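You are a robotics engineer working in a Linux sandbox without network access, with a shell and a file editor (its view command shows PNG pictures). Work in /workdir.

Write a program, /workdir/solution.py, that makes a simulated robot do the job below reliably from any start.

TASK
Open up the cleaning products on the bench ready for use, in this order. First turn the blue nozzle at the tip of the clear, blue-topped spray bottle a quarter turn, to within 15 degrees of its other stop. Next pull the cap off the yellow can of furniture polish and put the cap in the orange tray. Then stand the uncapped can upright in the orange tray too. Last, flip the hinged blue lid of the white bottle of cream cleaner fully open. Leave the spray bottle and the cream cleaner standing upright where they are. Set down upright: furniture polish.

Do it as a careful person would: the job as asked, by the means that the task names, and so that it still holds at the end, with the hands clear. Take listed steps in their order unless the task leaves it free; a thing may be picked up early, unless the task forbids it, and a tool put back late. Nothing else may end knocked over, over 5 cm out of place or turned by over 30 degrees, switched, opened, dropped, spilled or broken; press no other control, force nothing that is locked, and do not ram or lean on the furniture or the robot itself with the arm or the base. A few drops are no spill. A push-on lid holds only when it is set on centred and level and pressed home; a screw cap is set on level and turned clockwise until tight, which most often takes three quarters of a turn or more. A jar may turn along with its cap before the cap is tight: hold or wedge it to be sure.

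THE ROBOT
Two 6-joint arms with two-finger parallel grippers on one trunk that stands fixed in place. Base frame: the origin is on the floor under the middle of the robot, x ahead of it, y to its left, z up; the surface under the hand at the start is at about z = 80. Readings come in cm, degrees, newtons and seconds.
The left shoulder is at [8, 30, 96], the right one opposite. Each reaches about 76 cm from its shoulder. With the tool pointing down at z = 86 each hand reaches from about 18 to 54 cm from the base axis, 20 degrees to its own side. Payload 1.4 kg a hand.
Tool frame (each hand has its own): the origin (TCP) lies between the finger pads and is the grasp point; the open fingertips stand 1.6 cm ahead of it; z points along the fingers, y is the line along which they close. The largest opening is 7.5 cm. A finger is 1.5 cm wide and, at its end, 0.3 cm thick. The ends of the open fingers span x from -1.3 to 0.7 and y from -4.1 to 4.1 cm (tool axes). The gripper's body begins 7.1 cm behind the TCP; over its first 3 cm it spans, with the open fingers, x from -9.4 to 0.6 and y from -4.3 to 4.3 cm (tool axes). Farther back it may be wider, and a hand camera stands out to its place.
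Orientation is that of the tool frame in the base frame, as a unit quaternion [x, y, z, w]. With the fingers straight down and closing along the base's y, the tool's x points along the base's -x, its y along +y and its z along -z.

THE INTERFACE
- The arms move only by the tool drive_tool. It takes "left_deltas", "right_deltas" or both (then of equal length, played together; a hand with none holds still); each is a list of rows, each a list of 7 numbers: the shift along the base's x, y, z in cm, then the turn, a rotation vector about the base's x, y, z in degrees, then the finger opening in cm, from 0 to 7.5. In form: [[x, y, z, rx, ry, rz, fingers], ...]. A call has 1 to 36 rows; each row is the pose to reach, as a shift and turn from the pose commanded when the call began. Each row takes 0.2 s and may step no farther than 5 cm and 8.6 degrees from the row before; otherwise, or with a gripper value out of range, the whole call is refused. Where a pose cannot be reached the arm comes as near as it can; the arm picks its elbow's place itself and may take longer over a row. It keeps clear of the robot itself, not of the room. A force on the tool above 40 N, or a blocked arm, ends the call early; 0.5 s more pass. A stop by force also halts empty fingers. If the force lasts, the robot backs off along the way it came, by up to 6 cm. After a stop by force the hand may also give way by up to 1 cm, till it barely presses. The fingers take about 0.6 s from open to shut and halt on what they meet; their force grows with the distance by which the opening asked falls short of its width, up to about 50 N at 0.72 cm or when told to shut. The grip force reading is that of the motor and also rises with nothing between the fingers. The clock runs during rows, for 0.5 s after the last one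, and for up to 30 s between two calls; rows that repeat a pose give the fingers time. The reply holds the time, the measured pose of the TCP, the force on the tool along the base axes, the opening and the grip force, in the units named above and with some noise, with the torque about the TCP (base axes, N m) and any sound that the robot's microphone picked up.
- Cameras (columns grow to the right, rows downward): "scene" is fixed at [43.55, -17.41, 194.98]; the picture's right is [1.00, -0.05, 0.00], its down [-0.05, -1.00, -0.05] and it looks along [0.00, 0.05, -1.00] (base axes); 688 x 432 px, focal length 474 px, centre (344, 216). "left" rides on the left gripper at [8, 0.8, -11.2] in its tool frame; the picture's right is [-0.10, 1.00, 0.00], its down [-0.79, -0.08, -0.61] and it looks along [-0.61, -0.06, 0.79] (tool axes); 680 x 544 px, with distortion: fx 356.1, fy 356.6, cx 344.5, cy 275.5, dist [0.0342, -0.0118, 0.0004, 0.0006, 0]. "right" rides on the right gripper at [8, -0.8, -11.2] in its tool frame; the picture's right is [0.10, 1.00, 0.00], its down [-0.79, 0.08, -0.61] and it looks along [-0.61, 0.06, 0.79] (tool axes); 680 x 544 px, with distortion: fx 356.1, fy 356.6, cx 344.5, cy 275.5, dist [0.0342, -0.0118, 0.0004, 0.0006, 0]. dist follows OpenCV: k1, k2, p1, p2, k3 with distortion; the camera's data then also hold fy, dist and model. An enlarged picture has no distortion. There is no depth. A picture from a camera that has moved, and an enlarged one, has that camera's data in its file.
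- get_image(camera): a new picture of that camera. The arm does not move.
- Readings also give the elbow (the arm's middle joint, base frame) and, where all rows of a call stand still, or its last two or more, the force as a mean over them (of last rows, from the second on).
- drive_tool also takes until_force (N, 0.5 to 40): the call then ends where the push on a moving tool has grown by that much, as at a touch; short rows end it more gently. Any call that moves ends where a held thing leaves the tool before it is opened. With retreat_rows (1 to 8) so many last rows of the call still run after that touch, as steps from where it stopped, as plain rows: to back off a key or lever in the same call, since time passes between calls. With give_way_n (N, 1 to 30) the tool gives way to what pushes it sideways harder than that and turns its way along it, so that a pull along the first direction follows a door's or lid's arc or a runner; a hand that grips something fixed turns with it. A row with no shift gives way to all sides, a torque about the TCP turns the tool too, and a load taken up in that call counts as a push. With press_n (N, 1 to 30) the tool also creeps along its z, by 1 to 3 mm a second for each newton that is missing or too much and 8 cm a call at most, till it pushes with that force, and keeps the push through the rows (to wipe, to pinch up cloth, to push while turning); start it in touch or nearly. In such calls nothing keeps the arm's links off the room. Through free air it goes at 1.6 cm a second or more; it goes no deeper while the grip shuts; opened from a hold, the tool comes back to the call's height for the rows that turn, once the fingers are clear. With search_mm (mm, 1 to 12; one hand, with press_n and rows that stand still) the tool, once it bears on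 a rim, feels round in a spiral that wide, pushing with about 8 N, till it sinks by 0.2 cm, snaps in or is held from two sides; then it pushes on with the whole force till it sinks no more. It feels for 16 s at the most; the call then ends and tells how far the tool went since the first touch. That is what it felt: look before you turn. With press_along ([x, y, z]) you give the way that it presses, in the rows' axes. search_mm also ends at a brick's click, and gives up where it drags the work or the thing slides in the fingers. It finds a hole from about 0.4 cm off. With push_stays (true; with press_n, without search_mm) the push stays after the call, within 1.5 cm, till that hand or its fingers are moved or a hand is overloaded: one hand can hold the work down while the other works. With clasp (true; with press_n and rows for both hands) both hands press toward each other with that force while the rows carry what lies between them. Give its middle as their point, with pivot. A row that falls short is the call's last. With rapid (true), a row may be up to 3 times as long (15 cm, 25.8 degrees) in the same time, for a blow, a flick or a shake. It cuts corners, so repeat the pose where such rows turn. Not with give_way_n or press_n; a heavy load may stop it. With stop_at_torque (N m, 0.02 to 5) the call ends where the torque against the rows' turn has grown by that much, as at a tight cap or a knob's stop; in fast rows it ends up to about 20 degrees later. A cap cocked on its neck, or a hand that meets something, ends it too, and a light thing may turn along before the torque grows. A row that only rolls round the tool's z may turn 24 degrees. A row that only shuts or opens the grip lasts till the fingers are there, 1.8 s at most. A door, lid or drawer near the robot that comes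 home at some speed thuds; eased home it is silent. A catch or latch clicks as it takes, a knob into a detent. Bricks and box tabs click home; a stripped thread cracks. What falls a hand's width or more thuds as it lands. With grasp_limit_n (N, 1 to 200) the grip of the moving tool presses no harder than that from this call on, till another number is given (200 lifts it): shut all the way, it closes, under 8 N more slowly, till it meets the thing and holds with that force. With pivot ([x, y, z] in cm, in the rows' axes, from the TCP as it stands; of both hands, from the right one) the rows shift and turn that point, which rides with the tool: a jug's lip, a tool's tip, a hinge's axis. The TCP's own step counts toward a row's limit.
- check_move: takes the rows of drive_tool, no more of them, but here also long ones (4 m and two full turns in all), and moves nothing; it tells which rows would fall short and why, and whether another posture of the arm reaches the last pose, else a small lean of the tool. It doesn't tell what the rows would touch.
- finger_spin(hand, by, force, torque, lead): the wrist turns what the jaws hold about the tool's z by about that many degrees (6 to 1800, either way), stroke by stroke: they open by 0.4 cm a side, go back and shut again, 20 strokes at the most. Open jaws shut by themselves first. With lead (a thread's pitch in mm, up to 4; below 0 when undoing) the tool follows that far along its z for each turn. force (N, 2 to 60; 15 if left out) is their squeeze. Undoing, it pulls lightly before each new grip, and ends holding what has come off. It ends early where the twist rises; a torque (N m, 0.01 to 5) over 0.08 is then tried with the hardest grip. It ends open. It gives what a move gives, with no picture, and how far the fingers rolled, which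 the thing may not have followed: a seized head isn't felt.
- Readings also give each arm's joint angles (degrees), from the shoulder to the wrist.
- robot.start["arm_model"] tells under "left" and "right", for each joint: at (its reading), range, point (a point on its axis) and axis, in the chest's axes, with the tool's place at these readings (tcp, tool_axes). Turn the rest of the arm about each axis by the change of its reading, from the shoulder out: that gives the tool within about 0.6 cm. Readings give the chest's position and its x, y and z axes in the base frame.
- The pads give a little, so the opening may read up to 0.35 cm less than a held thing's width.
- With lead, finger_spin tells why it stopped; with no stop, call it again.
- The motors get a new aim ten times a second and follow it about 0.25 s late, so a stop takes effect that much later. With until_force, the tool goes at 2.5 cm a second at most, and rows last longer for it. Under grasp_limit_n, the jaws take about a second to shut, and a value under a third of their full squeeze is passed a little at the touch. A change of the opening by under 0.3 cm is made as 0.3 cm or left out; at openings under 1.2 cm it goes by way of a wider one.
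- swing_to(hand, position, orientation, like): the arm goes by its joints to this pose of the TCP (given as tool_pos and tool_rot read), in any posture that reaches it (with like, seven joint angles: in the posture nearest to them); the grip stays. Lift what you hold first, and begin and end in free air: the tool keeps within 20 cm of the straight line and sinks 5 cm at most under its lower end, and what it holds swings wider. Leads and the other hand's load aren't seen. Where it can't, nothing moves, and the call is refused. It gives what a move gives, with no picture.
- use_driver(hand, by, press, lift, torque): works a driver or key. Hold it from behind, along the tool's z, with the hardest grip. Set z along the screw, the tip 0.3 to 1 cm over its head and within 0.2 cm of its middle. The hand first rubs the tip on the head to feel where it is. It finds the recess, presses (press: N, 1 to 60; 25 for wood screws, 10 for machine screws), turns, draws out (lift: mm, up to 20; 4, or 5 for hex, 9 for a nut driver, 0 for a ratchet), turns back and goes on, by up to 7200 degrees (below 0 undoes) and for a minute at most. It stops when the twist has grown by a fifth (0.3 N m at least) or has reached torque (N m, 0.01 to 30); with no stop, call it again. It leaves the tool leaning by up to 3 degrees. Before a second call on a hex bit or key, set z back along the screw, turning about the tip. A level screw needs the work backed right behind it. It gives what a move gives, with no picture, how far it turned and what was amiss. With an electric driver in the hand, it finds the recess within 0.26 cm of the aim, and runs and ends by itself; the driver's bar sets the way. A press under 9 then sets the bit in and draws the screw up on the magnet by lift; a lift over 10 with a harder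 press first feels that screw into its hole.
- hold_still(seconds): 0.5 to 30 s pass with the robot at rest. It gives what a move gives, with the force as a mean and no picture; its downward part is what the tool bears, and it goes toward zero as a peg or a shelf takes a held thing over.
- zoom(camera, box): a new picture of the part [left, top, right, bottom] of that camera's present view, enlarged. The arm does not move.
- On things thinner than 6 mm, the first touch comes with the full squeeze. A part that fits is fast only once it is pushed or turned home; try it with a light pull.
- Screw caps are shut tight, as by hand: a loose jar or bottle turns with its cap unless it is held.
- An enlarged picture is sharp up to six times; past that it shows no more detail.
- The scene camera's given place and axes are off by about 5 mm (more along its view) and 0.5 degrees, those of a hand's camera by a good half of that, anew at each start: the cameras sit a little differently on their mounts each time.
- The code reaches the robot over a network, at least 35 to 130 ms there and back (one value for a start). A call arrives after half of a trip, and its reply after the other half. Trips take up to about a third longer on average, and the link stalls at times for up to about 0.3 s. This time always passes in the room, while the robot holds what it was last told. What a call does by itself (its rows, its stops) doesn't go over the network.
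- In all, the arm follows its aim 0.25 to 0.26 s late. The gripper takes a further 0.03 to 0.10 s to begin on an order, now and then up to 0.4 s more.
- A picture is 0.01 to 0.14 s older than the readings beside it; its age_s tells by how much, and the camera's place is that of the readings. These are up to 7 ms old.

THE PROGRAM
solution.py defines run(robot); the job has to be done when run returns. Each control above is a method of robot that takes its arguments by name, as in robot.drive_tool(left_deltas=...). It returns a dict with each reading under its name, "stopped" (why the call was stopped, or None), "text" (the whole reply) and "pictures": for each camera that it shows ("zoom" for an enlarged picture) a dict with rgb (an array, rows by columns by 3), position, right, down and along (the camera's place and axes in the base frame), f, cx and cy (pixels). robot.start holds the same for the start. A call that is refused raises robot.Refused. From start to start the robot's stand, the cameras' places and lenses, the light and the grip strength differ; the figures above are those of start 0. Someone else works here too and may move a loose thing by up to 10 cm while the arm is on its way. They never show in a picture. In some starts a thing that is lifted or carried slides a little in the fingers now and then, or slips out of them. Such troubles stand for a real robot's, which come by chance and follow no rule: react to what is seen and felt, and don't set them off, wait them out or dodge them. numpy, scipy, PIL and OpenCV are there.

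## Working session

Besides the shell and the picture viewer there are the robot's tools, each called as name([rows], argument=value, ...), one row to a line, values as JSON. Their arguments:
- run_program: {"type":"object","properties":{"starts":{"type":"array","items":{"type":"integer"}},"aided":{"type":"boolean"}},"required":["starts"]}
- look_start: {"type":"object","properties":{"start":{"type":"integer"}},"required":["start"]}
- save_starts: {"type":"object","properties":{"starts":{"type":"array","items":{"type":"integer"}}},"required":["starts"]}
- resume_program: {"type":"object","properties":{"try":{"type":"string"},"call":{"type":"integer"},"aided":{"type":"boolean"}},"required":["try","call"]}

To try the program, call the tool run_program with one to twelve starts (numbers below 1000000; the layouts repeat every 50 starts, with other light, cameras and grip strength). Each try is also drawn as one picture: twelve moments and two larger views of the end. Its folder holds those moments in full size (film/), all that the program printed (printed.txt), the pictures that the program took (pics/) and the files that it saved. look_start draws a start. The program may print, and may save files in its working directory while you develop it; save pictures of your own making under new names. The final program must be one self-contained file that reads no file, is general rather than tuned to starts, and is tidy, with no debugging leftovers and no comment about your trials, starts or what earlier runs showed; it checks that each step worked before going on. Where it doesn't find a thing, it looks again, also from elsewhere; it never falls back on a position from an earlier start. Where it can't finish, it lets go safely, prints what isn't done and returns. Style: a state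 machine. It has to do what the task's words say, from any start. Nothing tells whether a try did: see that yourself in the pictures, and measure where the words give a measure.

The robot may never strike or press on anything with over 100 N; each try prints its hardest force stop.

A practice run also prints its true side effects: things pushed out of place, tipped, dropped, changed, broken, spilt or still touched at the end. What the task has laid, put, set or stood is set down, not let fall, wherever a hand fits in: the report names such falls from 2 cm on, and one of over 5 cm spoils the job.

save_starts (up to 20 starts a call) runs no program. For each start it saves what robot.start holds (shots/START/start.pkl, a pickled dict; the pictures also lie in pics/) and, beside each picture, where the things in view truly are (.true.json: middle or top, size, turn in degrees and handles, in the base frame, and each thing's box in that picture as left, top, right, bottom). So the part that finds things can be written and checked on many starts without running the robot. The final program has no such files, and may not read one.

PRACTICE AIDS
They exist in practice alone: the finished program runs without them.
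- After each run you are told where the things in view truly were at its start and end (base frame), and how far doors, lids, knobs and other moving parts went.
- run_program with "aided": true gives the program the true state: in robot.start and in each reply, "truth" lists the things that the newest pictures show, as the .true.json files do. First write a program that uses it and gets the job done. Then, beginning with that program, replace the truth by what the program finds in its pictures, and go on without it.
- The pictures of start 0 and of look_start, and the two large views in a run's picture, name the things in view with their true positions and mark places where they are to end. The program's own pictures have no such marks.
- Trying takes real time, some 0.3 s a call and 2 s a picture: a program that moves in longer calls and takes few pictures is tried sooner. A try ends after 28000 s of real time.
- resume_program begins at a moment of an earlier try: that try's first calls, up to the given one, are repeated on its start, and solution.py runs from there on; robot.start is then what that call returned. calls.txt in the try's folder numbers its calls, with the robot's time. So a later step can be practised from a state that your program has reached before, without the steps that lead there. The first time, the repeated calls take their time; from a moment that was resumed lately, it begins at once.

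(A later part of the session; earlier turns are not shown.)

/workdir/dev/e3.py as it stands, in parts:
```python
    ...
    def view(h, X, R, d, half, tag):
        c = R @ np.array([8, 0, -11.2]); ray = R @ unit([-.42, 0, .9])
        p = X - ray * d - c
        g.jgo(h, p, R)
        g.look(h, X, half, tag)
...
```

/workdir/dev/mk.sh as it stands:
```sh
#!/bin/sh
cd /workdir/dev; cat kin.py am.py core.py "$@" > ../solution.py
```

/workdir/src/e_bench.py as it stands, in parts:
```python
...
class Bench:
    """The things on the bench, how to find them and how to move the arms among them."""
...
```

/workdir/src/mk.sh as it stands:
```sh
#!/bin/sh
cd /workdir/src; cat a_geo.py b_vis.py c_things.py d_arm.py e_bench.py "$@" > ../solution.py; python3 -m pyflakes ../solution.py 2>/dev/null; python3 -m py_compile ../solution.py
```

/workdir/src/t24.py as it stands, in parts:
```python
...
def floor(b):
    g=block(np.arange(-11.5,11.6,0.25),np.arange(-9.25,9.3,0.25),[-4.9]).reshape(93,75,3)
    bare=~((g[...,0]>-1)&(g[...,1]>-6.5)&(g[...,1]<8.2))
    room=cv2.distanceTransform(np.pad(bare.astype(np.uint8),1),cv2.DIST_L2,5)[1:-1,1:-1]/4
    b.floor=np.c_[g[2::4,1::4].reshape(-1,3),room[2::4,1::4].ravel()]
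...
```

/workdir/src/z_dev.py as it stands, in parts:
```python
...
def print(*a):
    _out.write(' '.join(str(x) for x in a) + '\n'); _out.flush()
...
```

run_program(starts=[20100,20201,20302,20403,20504,20609,20727,20831,20914,21022,21136,21240])

```text
start 20100: the program ran to its end; ended at 760 s after 631 calls; force stops 0; side effects: none; picture: runs/059_start20100/film.png
truly, at the start (base frame, cm): blue nozzle middle [60.0, -9.6, 106.4], turned to 0.0 degrees (shut 0.0, open 90.0); furniture polish can middle [47.0, 1.0, 89.7], turned -90.0 degrees; tray top [53.0, 20.0, 80.4], turned 0.0 degrees; cream cleaner flip lid middle [57.0, -39.0, 101.0], turned to -0.0 degrees (shut 0.0, open 150.0); plastic tray middle [53.0, 20.0, 82.6], turned 0.0 degrees; cream cleaner middle [57.0, -39.0, 90.3], turned -90.0 degrees; checked cloth middle [58.4, 21.0, 80.7], its own corners [[64.6, 27.7, 80.9], [64.2, 28.0, 81.0], [64.4, 26.2, 81.3], [63.9, 26.1, 81.3]], 26% lying open; blue-topped spray bottle middle [60.0, -15.0, 90.7], turned -90.0 degrees; spray head middle [60.0, -14.8, 94.1], turned -90.0 degrees; lid middle [47.0, 1.0, 99.0], turned -90.0 degrees; blue trigger middle [60.0, -9.5, 102.8], turned to -0.0 degrees (shut 0.0, open 30.0); top drawer middle [64.0, 37.0, 68.6], slid to 0.0 (shut 0.0, open 47.5); second drawer middle [64.0, 37.0, 56.4], slid to 0.0 (shut 0.0, open 47.5); sponge middle [84.0, -31.0, 81.6]
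truly, at the end (base frame, cm): blue nozzle middle [58.4, -7.2, 106.4], turned to 81.1 degrees (shut 0.0, open 90.0); furniture polish can middle [47.4, 16.0, 90.1], turned -79.0 degrees; cream cleaner flip lid middle [61.0, -39.0, 101.4], turned to 150.0 degrees (shut 0.0, open 150.0); cream cleaner middle [57.0, -39.0, 90.3], turned -90.0 degrees; lid middle [48.0, 23.9, 83.0], turned -117.0 degrees; spray head middle [59.4, -12.2, 94.1], turned -79.0 degrees; blue trigger middle [58.3, -7.1, 102.8], turned to -0.0 degrees (shut 0.0, open 30.0); blue-topped spray bottle middle [59.4, -12.4, 90.7], turned -79.0 degrees
truly, parts that move: blue nozzle turns from 0 (shut) to 90 (open) degrees: 0 at the start, 0 to 81.2 on the way, 81.1 at the end; cream cleaner flip lid turns from 0 (shut) to 150 (open) degrees: -0 at the start, -0 to 150 on the way, 150 at the end; blue trigger turns from 0 (shut) to 30 (open) degrees: -0 at the start, -0 to -0 on the way, -0 at the end; top drawer slides from 0 (shut) to 475 (open) mm: 0 at the start, 0 to 0 on the way, 0 at the end; second drawer slides from 0 (shut) to 475 (open) mm: 0 at the start, 0 to 0 on the way, 0 at the end; kitchen cleaner trigger turns from 0 (shut) to 20 (open) degrees: -0 at the start, -0 to -0 on the way, -0 at the end
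Could not turn the spray bottle's nozzle: the nozzle does not turn.
Could not turn the spray bottle's nozzle: the nozzle does not turn.
Could not turn the spray bottle's nozzle: the nozzle does not turn.

start 20201: the program ran to its end; ended at 366 s after 323 calls; force stops 0; side effects: none; picture: runs/059_start20201/film.png
truly, at the start (base frame, cm): blue nozzle middle [65.0, -9.6, 106.4], turned to 0.0 degrees (shut 0.0, open 90.0); furniture polish can middle [52.0, 1.0, 89.7], turned -90.0 degrees; tray top [58.0, 20.0, 80.4], turned 0.0 degrees; cream cleaner flip lid middle [62.0, -39.0, 101.0], turned to -0.0 degrees (shut 0.0, open 150.0); plastic tray middle [58.0, 20.0, 82.6], turned 0.0 degrees; cream cleaner middle [62.0, -39.0, 90.3], turned -90.0 degrees; checked cloth middle [63.4, 21.0, 80.7], its own corners [[69.6, 27.7, 80.9], [69.2, 28.0, 81.0], [69.4, 26.2, 81.3], [68.9, 26.1, 81.3]], 26% lying open; blue-topped spray bottle middle [65.0, -15.0, 90.7], turned -90.0 degrees; lid middle [52.0, 1.0, 99.0], turned -90.0 degrees; spray head middle [65.0, -14.8, 94.1], turned -90.0 degrees; blue trigger middle [65.0, -9.5, 102.8], turned to -0.0 degrees (shut 0.0, open 30.0); top drawer middle [69.0, 37.0, 68.6], slid to 0.0 (shut 0.0, open 47.5); second drawer middle [69.0, 37.0, 56.4], slid to 0.0 (shut 0.0, open 47.5)
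truly, at the end (base frame, cm): blue nozzle middle [64.7, -9.4, 106.4], turned to 86.3 degrees (shut 0.0, open 90.0); furniture polish can middle [52.3, 16.5, 90.1], turned -74.0 degrees; tray top [58.0, 20.0, 80.4], turned 0.0 degrees; cream cleaner flip lid middle [65.9, -39.0, 101.4], turned to 150.0 degrees (shut 0.0, open 150.0); cream cleaner middle [62.0, -39.0, 90.3], turned -90.0 degrees; lid middle [53.6, 23.7, 83.0], turned -120.0 degrees; spray head middle [64.9, -14.6, 94.1], turned -88.0 degrees
truly, parts that move: blue nozzle turns from 0 (shut) to 90 (open) degrees: 0 at the start, 0 to 86.3 on the way, 86.3 at the end; cream cleaner flip lid turns from 0 (shut) to 150 (open) degrees: -0 at the start, -0 to 150 on the way, 150 at the end; blue trigger turns from 0 (shut) to 30 (open) degrees: -0 at the start, -0 to -0 on the way, -0 at the end; top drawer slides from 0 (shut) to 475 (open) mm: 0 at the start, 0 to 0 on the way, 0 at the end; second drawer slides from 0 (shut) to 475 (open) mm: 0 at the start, 0 to 0 on the way, 0 at the end; third drawer slides from 0 (shut) to 475 (open) mm: 0 at the start, 0 to 0 on the way, 0 at the end; kitchen cleaner trigger turns from 0 (shut) to 20 (open) degrees: -0 at the start, -0 to -0 on the way, -0 at the end

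start 20302: the program ran to its end; ended at 525 s after 440 calls; force stops 0; side effects: none; picture: runs/059_start20302/film.png
truly, at the start (base frame, cm): blue nozzle middle [55.0, -4.6, 106.4], turned to 0.0 degrees (shut 0.0, open 90.0); furniture polish can middle [42.0, 6.0, 89.7], turned -90.0 degrees; tray top [48.0, 25.0, 80.4], turned 0.0 degrees; cream cleaner flip lid middle [52.0, -34.0, 101.0], turned to -0.0 degrees (shut 0.0, open 150.0); plastic tray middle [48.0, 25.0, 82.6], turned 0.0 degrees; cream cleaner middle [52.0, -34.0, 90.3], turned -90.0 degrees; checked cloth middle [53.4, 26.0, 80.7], its own corners [[59.6, 32.7, 80.9], [59.2, 33.0, 81.0], [59.4, 31.2, 81.3], [58.9, 31.1, 81.3]], 26% lying open; blue-topped spray bottle middle [55.0, -10.0, 90.7], turned -90.0 degrees; lid middle [42.0, 6.0, 99.0], turned -90.0 degrees; spray head middle [55.0, -9.8, 94.1], turned -90.0 degrees; blue trigger middle [55.0, -4.5, 102.8], turned to -0.0 degrees (shut 0.0, open 30.0); sponge middle [79.0, -26.0, 81.6]; nail brush middle [80.0, -39.0, 81.7], turned -20.0 degrees; measuring jug middle [82.5, 20.0, 87.2], turned 110.0 degrees
truly, at the end (base frame, cm): blue nozzle middle [54.8, -4.5, 106.4], turned to 88.8 degrees (shut 0.0, open 90.0); furniture polish can middle [42.0, 19.6, 90.1], turned -72.0 degrees; tray top [48.0, 25.0, 80.4], turned 0.0 degrees; cream cleaner flip lid middle [55.8, -34.1, 101.4], turned to 150.0 degrees (shut 0.0, open 150.0); cream cleaner middle [51.9, -33.9, 90.3], turned -92.0 degrees; lid middle [42.2, 26.8, 83.0], turned -60.0 degrees; plastic tray middle [48.0, 25.0, 82.6], turned 0.0 degrees; spray head middle [55.0, -9.7, 94.1], turned -88.0 degrees; checked cloth middle [53.4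, 26.0, 80.7], its own corners [[59.6, 32.7, 80.9], [59.2, 33.0, 81.0], [59.4, 31.2, 81.3], [58.9, 31.1, 81.3]], 26% lying open; blue-topped spray bottle middle [55.0, -9.9, 90.7], turned -88.0 degrees; blue trigger middle [54.8, -4.5, 102.8], turned to -0.0 degrees (shut 0.0, open 30.0)
truly, parts that move: blue nozzle turns from 0 (shut) to 90 (open) degrees: 0 at the start, 0 to 88.8 on the way, 88.8 at the end; cream cleaner flip lid turns from 0 (shut) to 150 (open) degrees: -0 at the start, -0 to 150 on the way, 150 at the end; blue trigger turns from 0 (shut) to 30 (open) degrees: -0 at the start, -0 to -0 on the way, -0 at the end; kitchen cleaner trigger turns from 0 (shut) to 20 (open) degrees: -0 at the start, -0 to -0 on the way, -0 at the end
Could not stand the can upright in the tray: a move was stopped: stopped in row 4 (right hand): the held thing left the tool; the commanded pose is now the measured one.

start 20403: the program ran to its end; ended at 300 s after 238 calls; force stops 0; side effects: none; picture: runs/059_start20403/film.png
truly, at the start (base frame, cm): blue nozzle middle [65.0, -4.6, 106.4], turned to 0.0 degrees (shut 0.0, open 90.0); furniture polish can middle [52.0, 6.0, 89.7], turned -90.0 degrees; tray top [58.0, 25.0, 80.4], turned 0.0 degrees; cream cleaner flip lid middle [62.0, -34.0, 101.0], turned to -0.0 degrees (shut 0.0, open 150.0); plastic tray middle [58.0, 25.0, 82.6], turned 0.0 degrees; cream cleaner middle [62.0, -34.0, 90.3], turned -90.0 degrees; checked cloth middle [63.4, 26.0, 80.7], its own corners [[69.6, 32.7, 80.9], [69.2, 33.0, 81.0], [69.4, 31.2, 81.3], [68.9, 31.1, 81.3]], 26% lying open; lid middle [52.0, 6.0, 99.0], turned -90.0 degrees; blue-topped spray bottle middle [65.0, -10.0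, 90.7], turned -90.0 degrees; spray head middle [65.0, -9.8, 94.1], turned -90.0 degrees; top drawer middle [69.0, 42.0, 68.6], slid to 0.0 (shut 0.0, open 47.5); blue trigger middle [65.0, -4.5, 102.8], turned to -0.0 degrees (shut 0.0, open 30.0)
truly, at the end (base frame, cm): blue nozzle middle [65.0, -4.3, 106.4], turned to 85.3 degrees (shut 0.0, open 90.0); furniture polish can middle [51.1, 21.2, 90.1], turned -75.0 degrees; tray top [58.0, 25.0, 80.4], turned 0.0 degrees; cream cleaner flip lid middle [65.9, -34.0, 101.4], turned to 150.0 degrees (shut 0.0, open 150.0); cream cleaner middle [62.0, -34.0, 90.3], turned -90.0 degrees; lid middle [51.9, 27.9, 83.0], turned -57.0 degrees
truly, parts that move: blue nozzle turns from 0 (shut) to 90 (open) degrees: 0 at the start, 0 to 85.3 on the way, 85.3 at the end; cream cleaner flip lid turns from 0 (shut) to 150 (open) degrees: -0 at the start, -0 to 150 on the way, 150 at the end; top drawer slides from 0 (shut) to 475 (open) mm: 0 at the start, 0 to 0 on the way, 0 at the end; blue trigger turns from 0 (shut) to 30 (open) degrees: -0 at the start, -0 to -0 on the way, -0 at the end; second drawer slides from 0 (shut) to 475 (open) mm: 0 at the start, 0 to 0 on the way, 0 at the end; kitchen cleaner trigger turns from 0 (shut) to 20 (open) degrees: -0 at the start, -0 to -0 on the way, -0 at the end

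start 20504: the program ran to its end; ended at 329 s after 263 calls; force stops 0; side effects: none; picture: runs/059_start20504/film.png
truly, at the start (base frame, cm): blue nozzle middle [60.0, -4.6, 106.4], turned to 0.0 degrees (shut 0.0, open 90.0); furniture polish can middle [47.0, 6.0, 89.7], turned -90.0 degrees; tray top [53.0, 25.0, 80.4], turned 0.0 degrees; cream cleaner flip lid middle [57.0, -34.0, 101.0], turned to -0.0 degrees (shut 0.0, open 150.0); plastic tray middle [53.0, 25.0, 82.6], turned 0.0 degrees; cream cleaner middle [57.0, -34.0, 90.3], turned -90.0 degrees; checked cloth middle [58.4, 26.0, 80.7], its own corners [[64.6, 32.7, 80.9], [64.2, 33.0, 81.0], [64.4, 31.2, 81.3], [63.9, 31.1, 81.3]], 26% lying open; lid middle [47.0, 6.0, 99.0], turned -90.0 degrees; blue-topped spray bottle middle [60.0, -10.0, 90.7], turned -90.0 degrees; spray head middle [60.0, -9.8, 94.1], turned -90.0 degrees; blue trigger middle [60.0, -4.5, 102.8], turned to -0.0 degrees (shut 0.0, open 30.0); second drawer middle [64.0, 42.0, 56.4], slid to 0.0 (shut 0.0, open 47.5)
truly, at the end (base frame, cm): blue nozzle middle [59.6, -4.6, 106.4], turned to 85.3 degrees (shut 0.0, open 90.0); furniture polish can middle [46.3, 21.2, 90.1], turned -75.0 degrees; tray top [53.0, 25.0, 80.4], turned 0.0 degrees; cream cleaner flip lid middle [60.9, -34.0, 101.4], turned to 150.0 degrees (shut 0.0, open 150.0); cream cleaner middle [57.0, -34.0, 90.3], turned -91.0 degrees; lid middle [48.1, 27.8, 83.0], turned -90.0 degrees; plastic tray middle [53.0, 25.0, 82.6], turned 0.0 degrees; spray head middle [59.9, -9.7, 94.1], turned -87.0 degrees
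truly, parts that move: blue nozzle turns from 0 (shut) to 90 (open) degrees: 0 at the start, 0 to 85.3 on the way, 85.3 at the end; cream cleaner flip lid turns from 0 (shut) to 150 (open) degrees: -0 at the start, -0 to 150 on the way, 150 at the end; blue trigger turns from 0 (shut) to 30 (open) degrees: -0 at the start, -0 to -0 on the way, -0 at the end; second drawer slides from 0 (shut) to 475 (open) mm: 0 at the start, 0 to 0 on the way, 0 at the end

start 20609: the program ran to its end; ended at 425 s after 409 calls; force stops 0; side effects: none; picture: runs/059_start20609/film.png
truly, at the start (base frame, cm): blue nozzle middle [55.0, 0.4, 106.4], turned to 0.0 degrees (shut 0.0, open 90.0); furniture polish can middle [42.0, 11.0, 89.7], turned -90.0 degrees; tray top [48.0, 30.0, 80.4], turned 0.0 degrees; cream cleaner flip lid middle [52.0, -29.0, 101.0], turned to -0.0 degrees (shut 0.0, open 150.0); plastic tray middle [48.0, 30.0, 82.6], turned 0.0 degrees; checked cloth middle [53.4, 31.0, 80.7], its own corners [[59.6, 37.7, 80.9], [59.2, 38.0, 81.0], [59.4, 36.2, 81.3], [58.9, 36.1, 81.3]], 26% lying open; cream cleaner middle [52.0, -29.0, 90.3], turned -90.0 degrees; lid middle [42.0, 11.0, 99.0], turned -90.0 degrees; blue-topped spray bottle middle [55.0, -5.0, 90.7], turned -90.0 degrees; blue trigger middle [55.0, 0.5, 102.8], turned to -0.0 degrees (shut 0.0, open 30.0); spray head middle [55.0, -4.8, 94.1], turned -90.0 degrees; measuring jug middle [82.5, 25.0, 87.2], turned 110.0 degrees
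truly, at the end (base frame, cm): blue nozzle middle [55.0, 0.4, 106.4], turned to 89.4 degrees (shut 0.0, open 90.0); furniture polish can middle [42.0, 11.0, 89.7], turned -90.0 degrees; tray top [48.1, 30.0, 80.4], turned 0.0 degrees; cream cleaner flip lid middle [52.0, -29.0, 101.0], turned to -0.0 degrees (shut 0.0, open 150.0); cream cleaner middle [52.0, -29.0, 90.3], turned -90.0 degrees; lid middle [42.7, 29.0, 83.0], turned -90.0 degrees; plastic tray middle [48.1, 30.0, 82.6], turned 0.0 degrees; checked cloth middle [53.4, 31.0, 80.7], its own corners [[59.6, 37.7, 80.9], [59.2, 38.0, 81.0], [59.5, 36.2, 81.3], [59.0, 36.1, 81.3]], 26% lying open
truly, parts that move: blue nozzle turns from 0 (shut) to 90 (open) degrees: 0 at the start, 0 to 89.4 on the way, 89.4 at the end; cream cleaner flip lid turns from 0 (shut) to 150 (open) degrees: -0 at the start, -0 to -0 on the way, -0 at the end; blue trigger turns from 0 (shut) to 30 (open) degrees: -0 at the start, -0 to -0 on the way, -0 at the end
Could not stand the can upright in the tray: the right hand has no room to set the can down.
Could not stand the can upright in the tray: no hand can take the can there.
Could not stand the can upright in the tray: no hand can take the can there.
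Could not stand the can upright in the tray: no hand can take the can there.
Could not stand the can upright in the tray: no hand can take the can there.
Could not stand the can upright in the tray: no hand can take the can there.
Could not stand the can upright in the tray: no hand can take the can there.
Could not stand the can upright in the tray: no hand can take the can there.
Could not stand the can upright in the tray: no hand can take the can there.
Could not stand the can upright in the tray: no hand can take the can there.
Not done: stand the can upright in the tray.
Not done: flip the cream cleaner's lid open.

start 20727: the program ran to its end; ended at 287 s after 229 calls; force stops 0; side effects: none; picture: runs/059_start20727/film.png
truly, at the start (base frame, cm): blue nozzle middle [65.0, 0.4, 106.4], turned to 0.0 degrees (shut 0.0, open 90.0); furniture polish can middle [52.0, 11.0, 89.7], turned -90.0 degrees; tray top [58.0, 30.0, 80.4], turned 0.0 degrees; cream cleaner flip lid middle [62.0, -29.0, 101.0], turned to -0.0 degrees (shut 0.0, open 150.0); plastic tray middle [58.0, 30.0, 82.6], turned 0.0 degrees; cream cleaner middle [62.0, -29.0, 90.3], turned -90.0 degrees; checked cloth middle [63.4, 31.0, 80.7], its own corners [[69.6, 37.7, 80.9], [69.2, 38.0, 81.0], [69.4, 36.2, 81.3], [68.9, 36.1, 81.3]], 26% lying open; lid middle [52.0, 11.0, 99.0], turned -90.0 degrees; blue-topped spray bottle middle [65.0, -5.0, 90.7], turned -90.0 degrees; top drawer middle [69.0, 47.0, 68.6], slid to 0.0 (shut 0.0, open 47.5); spray head middle [65.0, -4.8, 94.1], turned -90.0 degrees; blue trigger middle [65.0, 0.5, 102.8], turned to -0.0 degrees (shut 0.0, open 30.0)
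truly, at the end (base frame, cm): blue nozzle middle [65.0, 0.4, 106.4], turned to 86.2 degrees (shut 0.0, open 90.0); furniture polish can middle [52.2, 26.2, 90.1], turned -81.0 degrees; tray top [58.0, 30.0, 80.4], turned 0.0 degrees; cream cleaner flip lid middle [65.9, -29.0, 101.4], turned to 150.0 degrees (shut 0.0, open 150.0); lid middle [50.7, 33.1, 83.0], turned -46.0 degrees; cream cleaner middle [62.0, -29.0, 90.3], turned -90.0 degrees; plastic tray middle [58.0, 30.0, 82.6], turned 0.0 degrees
truly, parts that move: blue nozzle turns from 0 (shut) to 90 (open) degrees: 0 at the start, 0 to 86.2 on the way, 86.2 at the end; cream cleaner flip lid turns from 0 (shut) to 150 (open) degrees: -0 at the start, -0 to 150 on the way, 150 at the end; top drawer slides from 0 (shut) to 475 (open) mm: 0 at the start, 0 to 0 on the way, 0 at the end; blue trigger turns from 0 (shut) to 30 (open) degrees: -0 at the start, -0 to -0 on the way, -0 at the end; second drawer slides from 0 (shut) to 475 (open) mm: 0 at the start, 0 to 0 on the way, 0 at the end

start 20831: the program ran to its end; ended at 400 s after 329 calls; force stops 0; side effects: none; picture: runs/059_start20831/film.png
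truly, at the start (base frame, cm): blue nozzle middle [65.0, 0.4, 106.4], turned to 0.0 degrees (shut 0.0, open 90.0); furniture polish can middle [52.0, 11.0, 89.7], turned -90.0 degrees; tray top [58.0, 30.0, 80.4], turned 0.0 degrees; cream cleaner flip lid middle [62.0, -29.0, 101.0], turned to -0.0 degrees (shut 0.0, open 150.0); plastic tray middle [58.0, 30.0, 82.6], turned 0.0 degrees; cream cleaner middle [62.0, -29.0, 90.3], turned -90.0 degrees; lid middle [52.0, 11.0, 99.0], turned -90.0 degrees; checked cloth middle [63.4, 31.0, 80.7], its own corners [[69.6, 37.7, 80.9], [69.2, 38.0, 81.0], [69.4, 36.2, 81.3], [68.9, 36.1, 81.3]], 26% lying open; blue-topped spray bottle middle [65.0, -5.0, 90.7], turned -90.0 degrees; top drawer middle [69.0, 47.0, 68.6], slid to 0.0 (shut 0.0, open 47.5); spray head middle [65.0, -4.8, 94.1], turned -90.0 degrees; blue trigger middle [65.0, 0.5, 102.8], turned to -0.0 degrees (shut 0.0, open 30.0)
truly, at the end (base frame, cm): blue nozzle middle [65.1, 0.8, 106.4], turned to 78.4 degrees (shut 0.0, open 90.0); furniture polish can middle [52.4, 24.6, 90.1], turned -97.0 degrees; tray top [58.0, 30.0, 80.4], turned 0.0 degrees; cream cleaner flip lid middle [65.8, -29.1, 101.4], turned to 150.0 degrees (shut 0.0, open 150.0); lid middle [52.5, 31.7, 83.0], turned -45.0 degrees; cream cleaner middle [61.9, -28.9, 90.3], turned -92.0 degrees; plastic tray middle [58.0, 30.0, 82.6], turned 0.0 degrees
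truly, parts that move: blue nozzle turns from 0 (shut) to 90 (open) degrees: 0 at the start, 0 to 81.2 on the way, 78.4 at the end; cream cleaner flip lid turns from 0 (shut) to 150 (open) degrees: -0 at the start, -0 to 150 on the way, 150 at the end; top drawer slides from 0 (shut) to 475 (open) mm: 0 at the start, 0 to 0 on the way, 0 at the end; blue trigger turns from 0 (shut) to 30 (open) degrees: -0 at the start, -0 to -0 on the way, -0 at the end; second drawer slides from 0 (shut) to 475 (open) mm: 0 at the start, 0 to 0 on the way, 0 at the end; kitchen cleaner trigger turns from 0 (shut) to 20 (open) degrees: -0 at the start, -0 to -0 on the way, -0 at the end
Could not stand the can upright in the tray: a move was stopped: stopped in row 7 (right hand): the held thing left the tool; the commanded pose is now the measured one.

start 20914: the program ran to its end; ended at 478 s after 388 calls; force stops 0; side effects: none; picture: runs/059_start20914/film.png
truly, at the start (base frame, cm): blue nozzle middle [55.0, 0.4, 106.4], turned to 0.0 degrees (shut 0.0, open 90.0); furniture polish can middle [42.0, 11.0, 89.7], turned -90.0 degrees; tray top [48.0, 30.0, 80.4], turned 0.0 degrees; cream cleaner flip lid middle [52.0, -29.0, 101.0], turned to -0.0 degrees (shut 0.0, open 150.0); plastic tray middle [48.0, 30.0, 82.6], turned 0.0 degrees; checked cloth middle [53.4, 31.0, 80.7], its own corners [[59.6, 37.7, 80.9], [59.2, 38.0, 81.0], [59.4, 36.2, 81.3], [58.9, 36.1, 81.3]], 26% lying open; cream cleaner middle [52.0, -29.0, 90.3], turned -90.0 degrees; lid middle [42.0, 11.0, 99.0], turned -90.0 degrees; blue-topped spray bottle middle [55.0, -5.0, 90.7], turned -90.0 degrees; blue trigger middle [55.0, 0.5, 102.8], turned to -0.0 degrees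 (shut 0.0, open 30.0); spray head middle [55.0, -4.8, 94.1], turned -90.0 degrees; measuring jug middle [82.5, 25.0, 87.2], turned 110.0 degrees
truly, at the end (base frame, cm): blue nozzle middle [54.4, 1.4, 106.4], turned to 85.7 degrees (shut 0.0, open 90.0); furniture polish can middle [41.4, 26.0, 90.1], turned -88.0 degrees; tray top [48.0, 30.0, 80.4], turned 0.0 degrees; cream cleaner flip lid middle [55.9, -29.0, 101.4], turned to 150.0 degrees (shut 0.0, open 150.0); cream cleaner middle [52.0, -29.0, 90.3], turned -90.0 degrees; lid middle [42.3, 33.0, 83.0], turned -61.0 degrees; plastic tray middle [48.0, 30.0, 82.6], turned 0.0 degrees; checked cloth middle [53.4, 31.0, 80.7], its own corners [[59.6, 37.7, 80.9], [59.2, 38.0, 81.0], [59.4, 36.2, 81.3], [58.9, 36.1, 81.3]], 26% lying open
truly, parts that move: blue nozzle turns from 0 (shut) to 90 (open) degrees: 0 at the start, 0 to 85.7 on the way, 85.7 at the end; cream cleaner flip lid turns from 0 (shut) to 150 (open) degrees: -0 at the start, -0 to 150 on the way, 150 at the end; blue trigger turns from 0 (shut) to 30 (open) degrees: -0 at the start, -0 to -0 on the way, -0 at the end; kitchen cleaner trigger turns from 0 (shut) to 20 (open) degrees: -0 at the start, -0 to -0 on the way, -0 at the end
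Could not turn the spray bottle's nozzle: the nozzle does not turn.

start 21022: the program ran to its end; ended at 311 s after 278 calls; force stops 0; side effects: none; picture: runs/059_start21022/film.png
truly, at the start (base frame, cm): blue nozzle middle [55.0, -4.6, 106.4], turned to 0.0 degrees (shut 0.0, open 90.0); furniture polish can middle [42.0, 6.0, 89.7], turned -90.0 degrees; tray top [48.0, 25.0, 80.4], turned 0.0 degrees; cream cleaner flip lid middle [52.0, -34.0, 101.0], turned to -0.0 degrees (shut 0.0, open 150.0); plastic tray middle [48.0, 25.0, 82.6], turned 0.0 degrees; cream cleaner middle [52.0, -34.0, 90.3], turned -90.0 degrees; checked cloth middle [53.4, 26.0, 80.7], its own corners [[59.6, 32.7, 80.9], [59.2, 33.0, 81.0], [59.4, 31.2, 81.3], [58.9, 31.1, 81.3]], 26% lying open; blue-topped spray bottle middle [55.0, -10.0, 90.7], turned -90.0 degrees; lid middle [42.0, 6.0, 99.0], turned -90.0 degrees; spray head middle [55.0, -9.8, 94.1], turned -90.0 degrees; sponge middle [79.0, -26.0, 81.6]; measuring jug middle [82.5, 20.0, 87.2], turned 110.0 degrees
truly, at the end (base frame, cm): blue nozzle middle [54.9, -4.8, 106.4], turned to 84.3 degrees (shut 0.0, open 90.0); furniture polish can middle [43.4, 20.0, 90.1], turned -89.0 degrees; tray top [48.0, 25.0, 80.4], turned 0.0 degrees; cream cleaner flip lid middle [55.9, -34.0, 101.4], turned to 150.0 degrees (shut 0.0, open 150.0); cream cleaner middle [52.0, -33.9, 90.3], turned -92.0 degrees; lid middle [43.1, 26.5, 83.0], turned -76.0 degrees; plastic tray middle [48.0, 25.0, 82.6], turned 0.0 degrees; spray head middle [55.4, -9.9, 94.1], turned -84.0 degrees; checked cloth middle [53.4, 26.0, 80.7], its own corners [[59.6, 32.7, 80.9], [59.2, 33.0, 81.0], [59.4,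 31.2, 81.3], [58.9, 31.1, 81.3]], 26% lying open
truly, parts that move: blue nozzle turns from 0 (shut) to 90 (open) degrees: 0 at the start, 0 to 84.3 on the way, 84.3 at the end; cream cleaner flip lid turns from 0 (shut) to 150 (open) degrees: -0 at the start, -0 to 150 on the way, 150 at the end; blue trigger turns from 0 (shut) to 30 (open) degrees: -0 at the start, -0 to -0 on the way, -0 at the end

start 21136: the program ran to its end; ended at 303 s after 244 calls; force stops 0; side effects: none; picture: runs/059_start21136/film.png
truly, at the start (base frame, cm): blue nozzle middle [60.0, -4.6, 106.4], turned to 0.0 degrees (shut 0.0, open 90.0); furniture polish can middle [47.0, 6.0, 89.7], turned -90.0 degrees; tray top [53.0, 25.0, 80.4], turned 0.0 degrees; cream cleaner flip lid middle [57.0, -34.0, 101.0], turned to -0.0 degrees (shut 0.0, open 150.0); plastic tray middle [53.0, 25.0, 82.6], turned 0.0 degrees; cream cleaner middle [57.0, -34.0, 90.3], turned -90.0 degrees; checked cloth middle [58.4, 26.0, 80.7], its own corners [[64.6, 32.7, 80.9], [64.2, 33.0, 81.0], [64.4, 31.2, 81.3], [63.9, 31.1, 81.3]], 26% lying open; lid middle [47.0, 6.0, 99.0], turned -90.0 degrees; blue-topped spray bottle middle [60.0, -10.0, 90.7], turned -90.0 degrees; spray head middle [60.0, -9.8, 94.1], turned -90.0 degrees; blue trigger middle [60.0, -4.5, 102.8], turned to -0.0 degrees (shut 0.0, open 30.0); second drawer middle [64.0, 42.0, 56.4], slid to 0.0 (shut 0.0, open 47.5); sponge middle [84.0, -26.0, 81.6]
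truly, at the end (base frame, cm): blue nozzle middle [60.1, -4.2, 106.4], turned to 85.9 degrees (shut 0.0, open 90.0); furniture polish can middle [47.4, 21.6, 90.1], turned -91.0 degrees; tray top [53.0, 25.0, 80.4], turned 0.0 degrees; cream cleaner flip lid middle [60.9, -34.0, 101.4], turned to 150.0 degrees (shut 0.0, open 150.0); cream cleaner middle [57.0, -34.0, 90.3], turned -89.0 degrees; lid middle [48.7, 28.6, 83.0], turned -120.0 degrees; plastic tray middle [53.0, 25.0, 82.6], turned 0.0 degrees; spray head middle [60.0, -9.3, 94.1], turned -91.0 degrees
truly, parts that move: blue nozzle turns from 0 (shut) to 90 (open) degrees: 0 at the start, 0 to 85.9 on the way, 85.9 at the end; cream cleaner flip lid turns from 0 (shut) to 150 (open) degrees: -0 at the start, -0 to 150 on the way, 150 at the end; blue trigger turns from 0 (shut) to 30 (open) degrees: -0 at the start, -0 to -0 on the way, -0 at the end; second drawer slides from 0 (shut) to 475 (open) mm: 0 at the start, 0 to 0 on the way, 0 at the end; third drawer slides from 0 (shut) to 475 (open) mm: 0 at the start, 0 to 0 on the way, 0 at the end

start 21240: the program ran to its end; ended at 292 s after 225 calls; force stops 0; side effects: none; picture: runs/059_start21240/film.png
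truly, at the start (base frame, cm): blue nozzle middle [65.0, -4.6, 106.4], turned to 0.0 degrees (shut 0.0, open 90.0); furniture polish can middle [52.0, 6.0, 89.7], turned -90.0 degrees; tray top [58.0, 25.0, 80.4], turned 0.0 degrees; cream cleaner flip lid middle [62.0, -34.0, 101.0], turned to -0.0 degrees (shut 0.0, open 150.0); plastic tray middle [58.0, 25.0, 82.6], turned 0.0 degrees; cream cleaner middle [62.0, -34.0, 90.3], turned -90.0 degrees; checked cloth middle [63.4, 26.0, 80.7], its own corners [[69.6, 32.7, 80.9], [69.2, 33.0, 81.0], [69.4, 31.2, 81.3], [68.9, 31.1, 81.3]], 26% lying open; lid middle [52.0, 6.0, 99.0], turned -90.0 degrees; blue-topped spray bottle middle [65.0, -10.0, 90.7], turned -90.0 degrees; spray head middle [65.0, -9.8, 94.1], turned -90.0 degrees; top drawer middle [69.0, 42.0, 68.6], slid to 0.0 (shut 0.0, open 47.5); blue trigger middle [65.0, -4.5, 102.8], turned to -0.0 degrees (shut 0.0, open 30.0)
truly, at the end (base frame, cm): blue nozzle middle [65.6, -4.2, 106.4], turned to 85.3 degrees (shut 0.0, open 90.0); furniture polish can middle [51.2, 20.9, 90.1], turned -75.0 degrees; tray top [58.0, 25.0, 80.4], turned 0.0 degrees; cream cleaner flip lid middle [65.9, -34.0, 101.4], turned to 150.0 degrees (shut 0.0, open 150.0); cream cleaner middle [62.0, -34.0, 90.3], turned -90.0 degrees; lid middle [52.0, 27.8, 83.0], turned -60.0 degrees
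truly, parts that move: blue nozzle turns from 0 (shut) to 90 (open) degrees: 0 at the start, 0 to 85.3 on the way, 85.3 at the end; cream cleaner flip lid turns from 0 (shut) to 150 (open) degrees: -0 at the start, -0 to 150 on the way, 150 at the end; top drawer slides from 0 (shut) to 475 (open) mm: 0 at the start, 0 to 0 on the way, 0 at the end; blue trigger turns from 0 (shut) to 30 (open) degrees: -0 at the start, -0 to -0 on the way, -0 at the end; second drawer slides from 0 (shut) to 475 (open) mm: 0 at the start, 0 to 0 on the way, 0 at the end
```

View /workdir/runs/059_start20609/film.png

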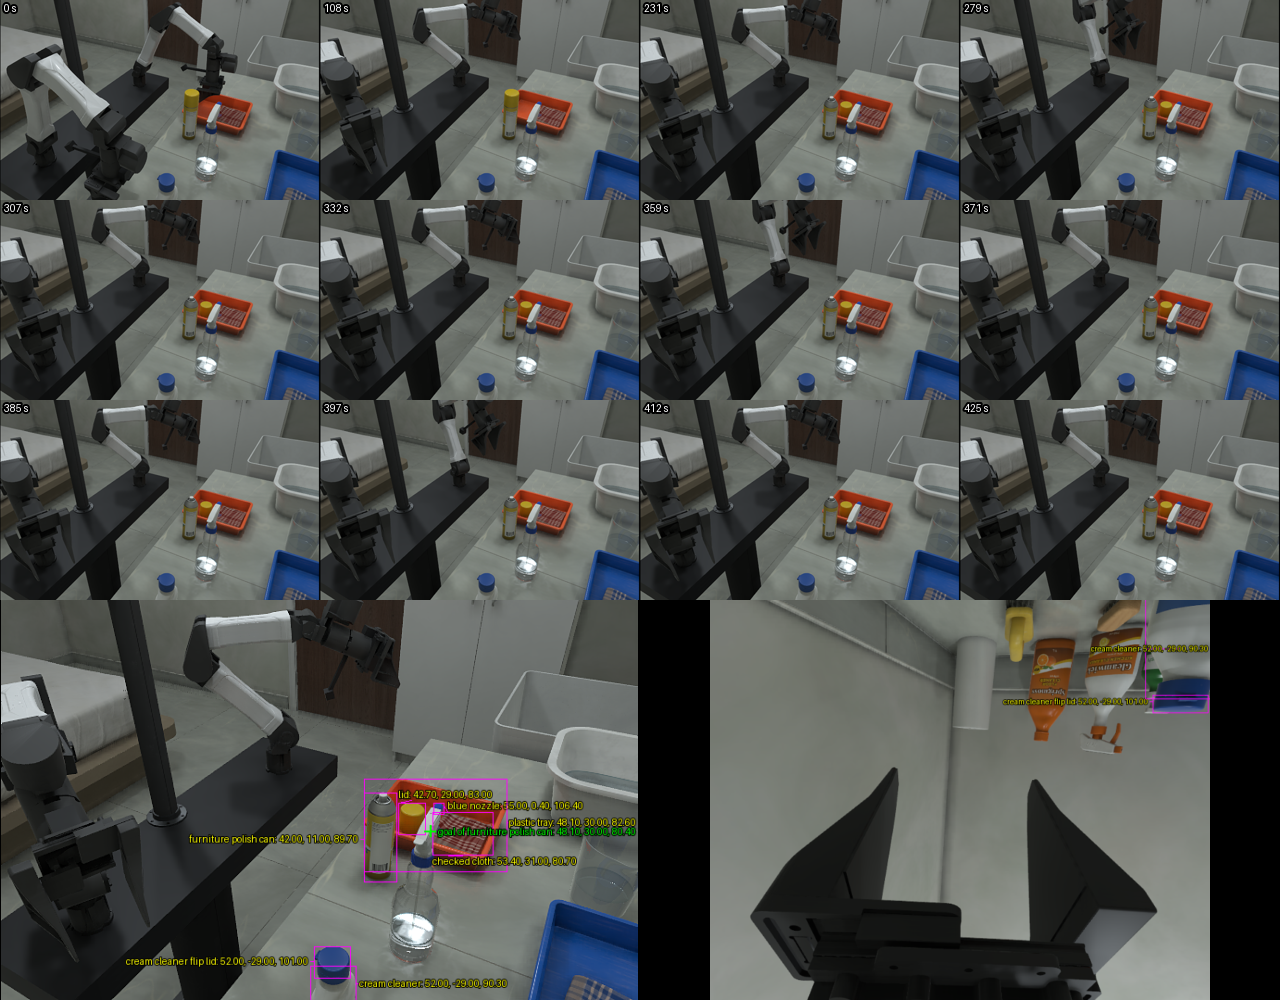

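```bash
cd /workdir/src; cat > z_more.py <<'E'

_map = Bench.map_tray
def map_tray(self, view, state):
    _map(self, view, state)
    pickle.dump((dict(view.__dict__), state), open('tray.pkl', 'wb'))
    print('floor max room', self.floor[:, 3].max().round(1), 'n>3.45', (self.floor[:, 3] > 3.45).sum())
Bench.map_tray = map_tray
E
./mk.sh f_job.py g_main.py z_dev.py z_more.py; ls ../runs/059_start20609/pics | head -20
```

```text
000_left.json
000_left.png
000_right.json
000_right.png
000_scene.json
000_scene.png
002_scene.json
002_scene.png
004_scene.json
004_scene.png
005_zoom.json
005_zoom.png
007_scene.json
007_scene.png
009_scene.json
009_scene.png
010_zoom.json
010_zoom.png
011_scene.json
011_scene.png
```

run_program(starts=[20609,20100,20914,20831], aided=true)

```text
start 20609: the program ran to its end; ended at 422 s after 460 calls; force stops 0; side effects: none; picture: runs/060_start20609/film.png
truly, at the start (base frame, cm): blue nozzle middle [55.0, 0.4, 106.4], turned to 0.0 degrees (shut 0.0, open 90.0); furniture polish can middle [42.0, 11.0, 89.7], turned -90.0 degrees; tray top [48.0, 30.0, 80.4], turned 0.0 degrees; cream cleaner flip lid middle [52.0, -29.0, 101.0], turned to -0.0 degrees (shut 0.0, open 150.0); plastic tray middle [48.0, 30.0, 82.6], turned 0.0 degrees; checked cloth middle [53.4, 31.0, 80.7], its own corners [[59.6, 37.7, 80.9], [59.2, 38.0, 81.0], [59.4, 36.2, 81.3], [58.9, 36.1, 81.3]], 26% lying open; cream cleaner middle [52.0, -29.0, 90.3], turned -90.0 degrees; lid middle [42.0, 11.0, 99.0], turned -90.0 degrees; blue-topped spray bottle middle [55.0, -5.0, 90.7], turned -90.0 degrees; blue trigger middle [55.0, 0.5, 102.8], turned to -0.0 degrees (shut 0.0, open 30.0); spray head middle [55.0, -4.8, 94.1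], turned -90.0 degrees; measuring jug middle [82.5, 25.0, 87.2], turned 110.0 degrees
truly, at the end (base frame, cm): blue nozzle middle [54.9, 0.4, 106.4], turned to 87.0 degrees (shut 0.0, open 90.0); furniture polish can middle [41.6, 11.1, 89.7], turned -93.0 degrees; tray top [48.0, 30.0, 80.4], turned 0.0 degrees; cream cleaner flip lid middle [52.0, -29.0, 101.0], turned to -0.0 degrees (shut 0.0, open 150.0); cream cleaner middle [52.0, -29.0, 90.3], turned -90.0 degrees; lid middle [42.2, 29.1, 83.0], turned -76.0 degrees; plastic tray middle [48.0, 30.0, 82.6], turned 0.0 degrees; checked cloth middle [53.4, 31.0, 80.7], its own corners [[59.6, 37.7, 80.9], [59.2, 38.0, 81.0], [59.4, 36.2, 81.3], [58.9, 36.1, 81.3]], 26% lying open
truly, parts that move: blue nozzle turns from 0 (shut) to 90 (open) degrees: 0 at the start, 0 to 87 on the way, 87 at the end; cream cleaner flip lid turns from 0 (shut) to 150 (open) degrees: -0 at the start, -0 to -0 on the way, -0 at the end; blue trigger turns from 0 (shut) to 30 (open) degrees: -0 at the start, -0 to -0 on the way, -0 at the end

start 20100: the program ran to its end; ended at 340 s after 305 calls; force stops 0; side effects: none; picture: runs/060_start20100/film.png
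truly, at the start (base frame, cm): blue nozzle middle [60.0, -9.6, 106.4], turned to 0.0 degrees (shut 0.0, open 90.0); furniture polish can middle [47.0, 1.0, 89.7], turned -90.0 degrees; tray top [53.0, 20.0, 80.4], turned 0.0 degrees; cream cleaner flip lid middle [57.0, -39.0, 101.0], turned to -0.0 degrees (shut 0.0, open 150.0); plastic tray middle [53.0, 20.0, 82.6], turned 0.0 degrees; cream cleaner middle [57.0, -39.0, 90.3], turned -90.0 degrees; checked cloth middle [58.4, 21.0, 80.7], its own corners [[64.6, 27.7, 80.9], [64.2, 28.0, 81.0], [64.4, 26.2, 81.3], [63.9, 26.1, 81.3]], 26% lying open; blue-topped spray bottle middle [60.0, -15.0, 90.7], turned -90.0 degrees; spray head middle [60.0, -14.8, 94.1], turned -90.0 degrees; lid middle [47.0, 1.0, 99.0], turned -90.0 degrees; blue trigger middle [60.0, -9.5, 102.8], turned to -0.0 degrees (shut 0.0, open 30.0); top drawer middle [64.0, 37.0, 68.6], slid to 0.0 (shut 0.0, open 47.5); second drawer middle [64.0, 37.0, 56.4], slid to 0.0 (shut 0.0, open 47.5); sponge middle [84.0, -31.0, 81.6]
truly, at the end (base frame, cm): blue nozzle middle [60.0, -9.5, 106.4], turned to 81.3 degrees (shut 0.0, open 90.0); furniture polish can middle [46.0, 16.0, 90.1], turned -76.0 degrees; tray top [53.0, 20.0, 80.4], turned 0.0 degrees; cream cleaner flip lid middle [60.9, -39.0, 101.4], turned to 150.0 degrees (shut 0.0, open 150.0); cream cleaner middle [57.0, -39.0, 90.3], turned -90.0 degrees; spray head middle [60.0, -14.6, 94.1], turned -89.0 degrees; lid middle [47.9, 22.9, 83.0], turned -90.0 degrees; blue trigger middle [60.0, -9.4, 102.8], turned to -0.0 degrees (shut 0.0, open 30.0); blue-topped spray bottle middle [60.0, -14.9, 90.7], turned -89.0 degrees
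truly, parts that move: blue nozzle turns from 0 (shut) to 90 (open) degrees: 0 at the start, 0 to 81.3 on the way, 81.3 at the end; cream cleaner flip lid turns from 0 (shut) to 150 (open) degrees: -0 at the start, -0 to 150 on the way, 150 at the end; blue trigger turns from 0 (shut) to 30 (open) degrees: -0 at the start, -0 to -0 on the way, -0 at the end; top drawer slides from 0 (shut) to 475 (open) mm: 0 at the start, 0 to 0 on the way, 0 at the end; second drawer slides from 0 (shut) to 475 (open) mm: 0 at the start, 0 to 0 on the way, 0 at the end; kitchen cleaner trigger turns from 0 (shut) to 20 (open) degrees: -0 at the start, -0 to -0 on the way, -0 at the end

start 20914: the program ran to its end; ended at 289 s after 257 calls; force stops 0; side effects: none; picture: runs/060_start20914/film.png
truly, at the start (base frame, cm): blue nozzle middle [55.0, 0.4, 106.4], turned to 0.0 degrees (shut 0.0, open 90.0); furniture polish can middle [42.0, 11.0, 89.7], turned -90.0 degrees; tray top [48.0, 30.0, 80.4], turned 0.0 degrees; cream cleaner flip lid middle [52.0, -29.0, 101.0], turned to -0.0 degrees (shut 0.0, open 150.0); plastic tray middle [48.0, 30.0, 82.6], turned 0.0 degrees; checked cloth middle [53.4, 31.0, 80.7], its own corners [[59.6, 37.7, 80.9], [59.2, 38.0, 81.0], [59.4, 36.2, 81.3], [58.9, 36.1, 81.3]], 26% lying open; cream cleaner middle [52.0, -29.0, 90.3], turned -90.0 degrees; lid middle [42.0, 11.0, 99.0], turned -90.0 degrees; blue-topped spray bottle middle [55.0, -5.0, 90.7], turned -90.0 degrees; blue trigger middle [55.0, 0.5, 102.8], turned to -0.0 degrees (shut 0.0, open 30.0); spray head middle [55.0, -4.8, 94.1], turned -90.0 degrees; measuring jug middle [82.5, 25.0, 87.2], turned 110.0 degrees
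truly, at the end (base frame, cm): blue nozzle middle [54.8, 0.4, 106.4], turned to 88.1 degrees (shut 0.0, open 90.0); furniture polish can middle [43.3, 25.0, 90.1], turned -89.0 degrees; tray top [48.0, 30.0, 80.4], turned 0.0 degrees; cream cleaner flip lid middle [55.9, -28.8, 101.4], turned to 150.0 degrees (shut 0.0, open 150.0); cream cleaner middle [51.9, -29.0, 90.3], turned -87.0 degrees; lid middle [42.4, 31.9, 83.0], turned -75.0 degrees; plastic tray middle [48.0, 30.0, 82.6], turned 0.0 degrees; checked cloth middle [53.4, 31.0, 80.7], its own corners [[59.6, 37.7, 80.9], [59.2, 38.0, 81.0], [59.4, 36.2, 81.3], [58.9, 36.1, 81.3]], 26% lying open
truly, parts that move: blue nozzle turns from 0 (shut) to 90 (open) degrees: 0 at the start, 0 to 88.1 on the way, 88.1 at the end; cream cleaner flip lid turns from 0 (shut) to 150 (open) degrees: -0 at the start, -0 to 150 on the way, 150 at the end; blue trigger turns from 0 (shut) to 30 (open) degrees: -0 at the start, -0 to -0 on the way, -0 at the end; kitchen cleaner trigger turns from 0 (shut) to 20 (open) degrees: -0 at the start, -0 to -0 on the way, -0 at the end

start 20831: the program ran to its end; ended at 350 s after 320 calls; force stops 0; side effects: none; picture: runs/060_start20831/film.png
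truly, at the start (base frame, cm): blue nozzle middle [65.0, 0.4, 106.4], turned to 0.0 degrees (shut 0.0, open 90.0); furniture polish can middle [52.0, 11.0, 89.7], turned -90.0 degrees; tray top [58.0, 30.0, 80.4], turned 0.0 degrees; cream cleaner flip lid middle [62.0, -29.0, 101.0], turned to -0.0 degrees (shut 0.0, open 150.0); plastic tray middle [58.0, 30.0, 82.6], turned 0.0 degrees; cream cleaner middle [62.0, -29.0, 90.3], turned -90.0 degrees; lid middle [52.0, 11.0, 99.0], turned -90.0 degrees; checked cloth middle [63.4, 31.0, 80.7], its own corners [[69.6, 37.7, 80.9], [69.2, 38.0, 81.0], [69.4, 36.2, 81.3], [68.9, 36.1, 81.3]], 26% lying open; blue-topped spray bottle middle [65.0, -5.0, 90.7], turned -90.0 degrees; top drawer middle [69.0, 47.0, 68.6], slid to 0.0 (shut 0.0, open 47.5); spray head middle [65.0, -4.8, 94.1], turned -90.0 degrees; blue trigger middle [65.0, 0.5, 102.8], turned to -0.0 degrees (shut 0.0, open 30.0)
truly, at the end (base frame, cm): blue nozzle middle [64.7, 0.7, 106.4], turned to 82.9 degrees (shut 0.0, open 90.0); furniture polish can middle [51.0, 25.1, 90.1], turned -89.0 degrees; tray top [58.0, 30.0, 80.4], turned 0.0 degrees; cream cleaner flip lid middle [65.8, -29.1, 101.4], turned to 150.0 degrees (shut 0.0, open 150.0); lid middle [52.5, 31.6, 83.0], turned -45.0 degrees; cream cleaner middle [61.9, -29.0, 90.3], turned -92.0 degrees; plastic tray middle [58.0, 30.0, 82.6], turned 0.0 degrees
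truly, parts that move: blue nozzle turns from 0 (shut) to 90 (open) degrees: 0 at the start, 0 to 82.9 on the way, 82.9 at the end; cream cleaner flip lid turns from 0 (shut) to 150 (open) degrees: -0 at the start, -0 to 150 on the way, 150 at the end; top drawer slides from 0 (shut) to 475 (open) mm: 0 at the start, 0 to 0 on the way, 0 at the end; blue trigger turns from 0 (shut) to 30 (open) degrees: -0 at the start, -0 to -0 on the way, -0 at the end; second drawer slides from 0 (shut) to 475 (open) mm: 0 at the start, 0 to 0 on the way, 0 at the end; kitchen cleaner trigger turns from 0 (shut) to 20 (open) degrees: -0 at the start, -0 to -0 on the way, -0 at the end
```

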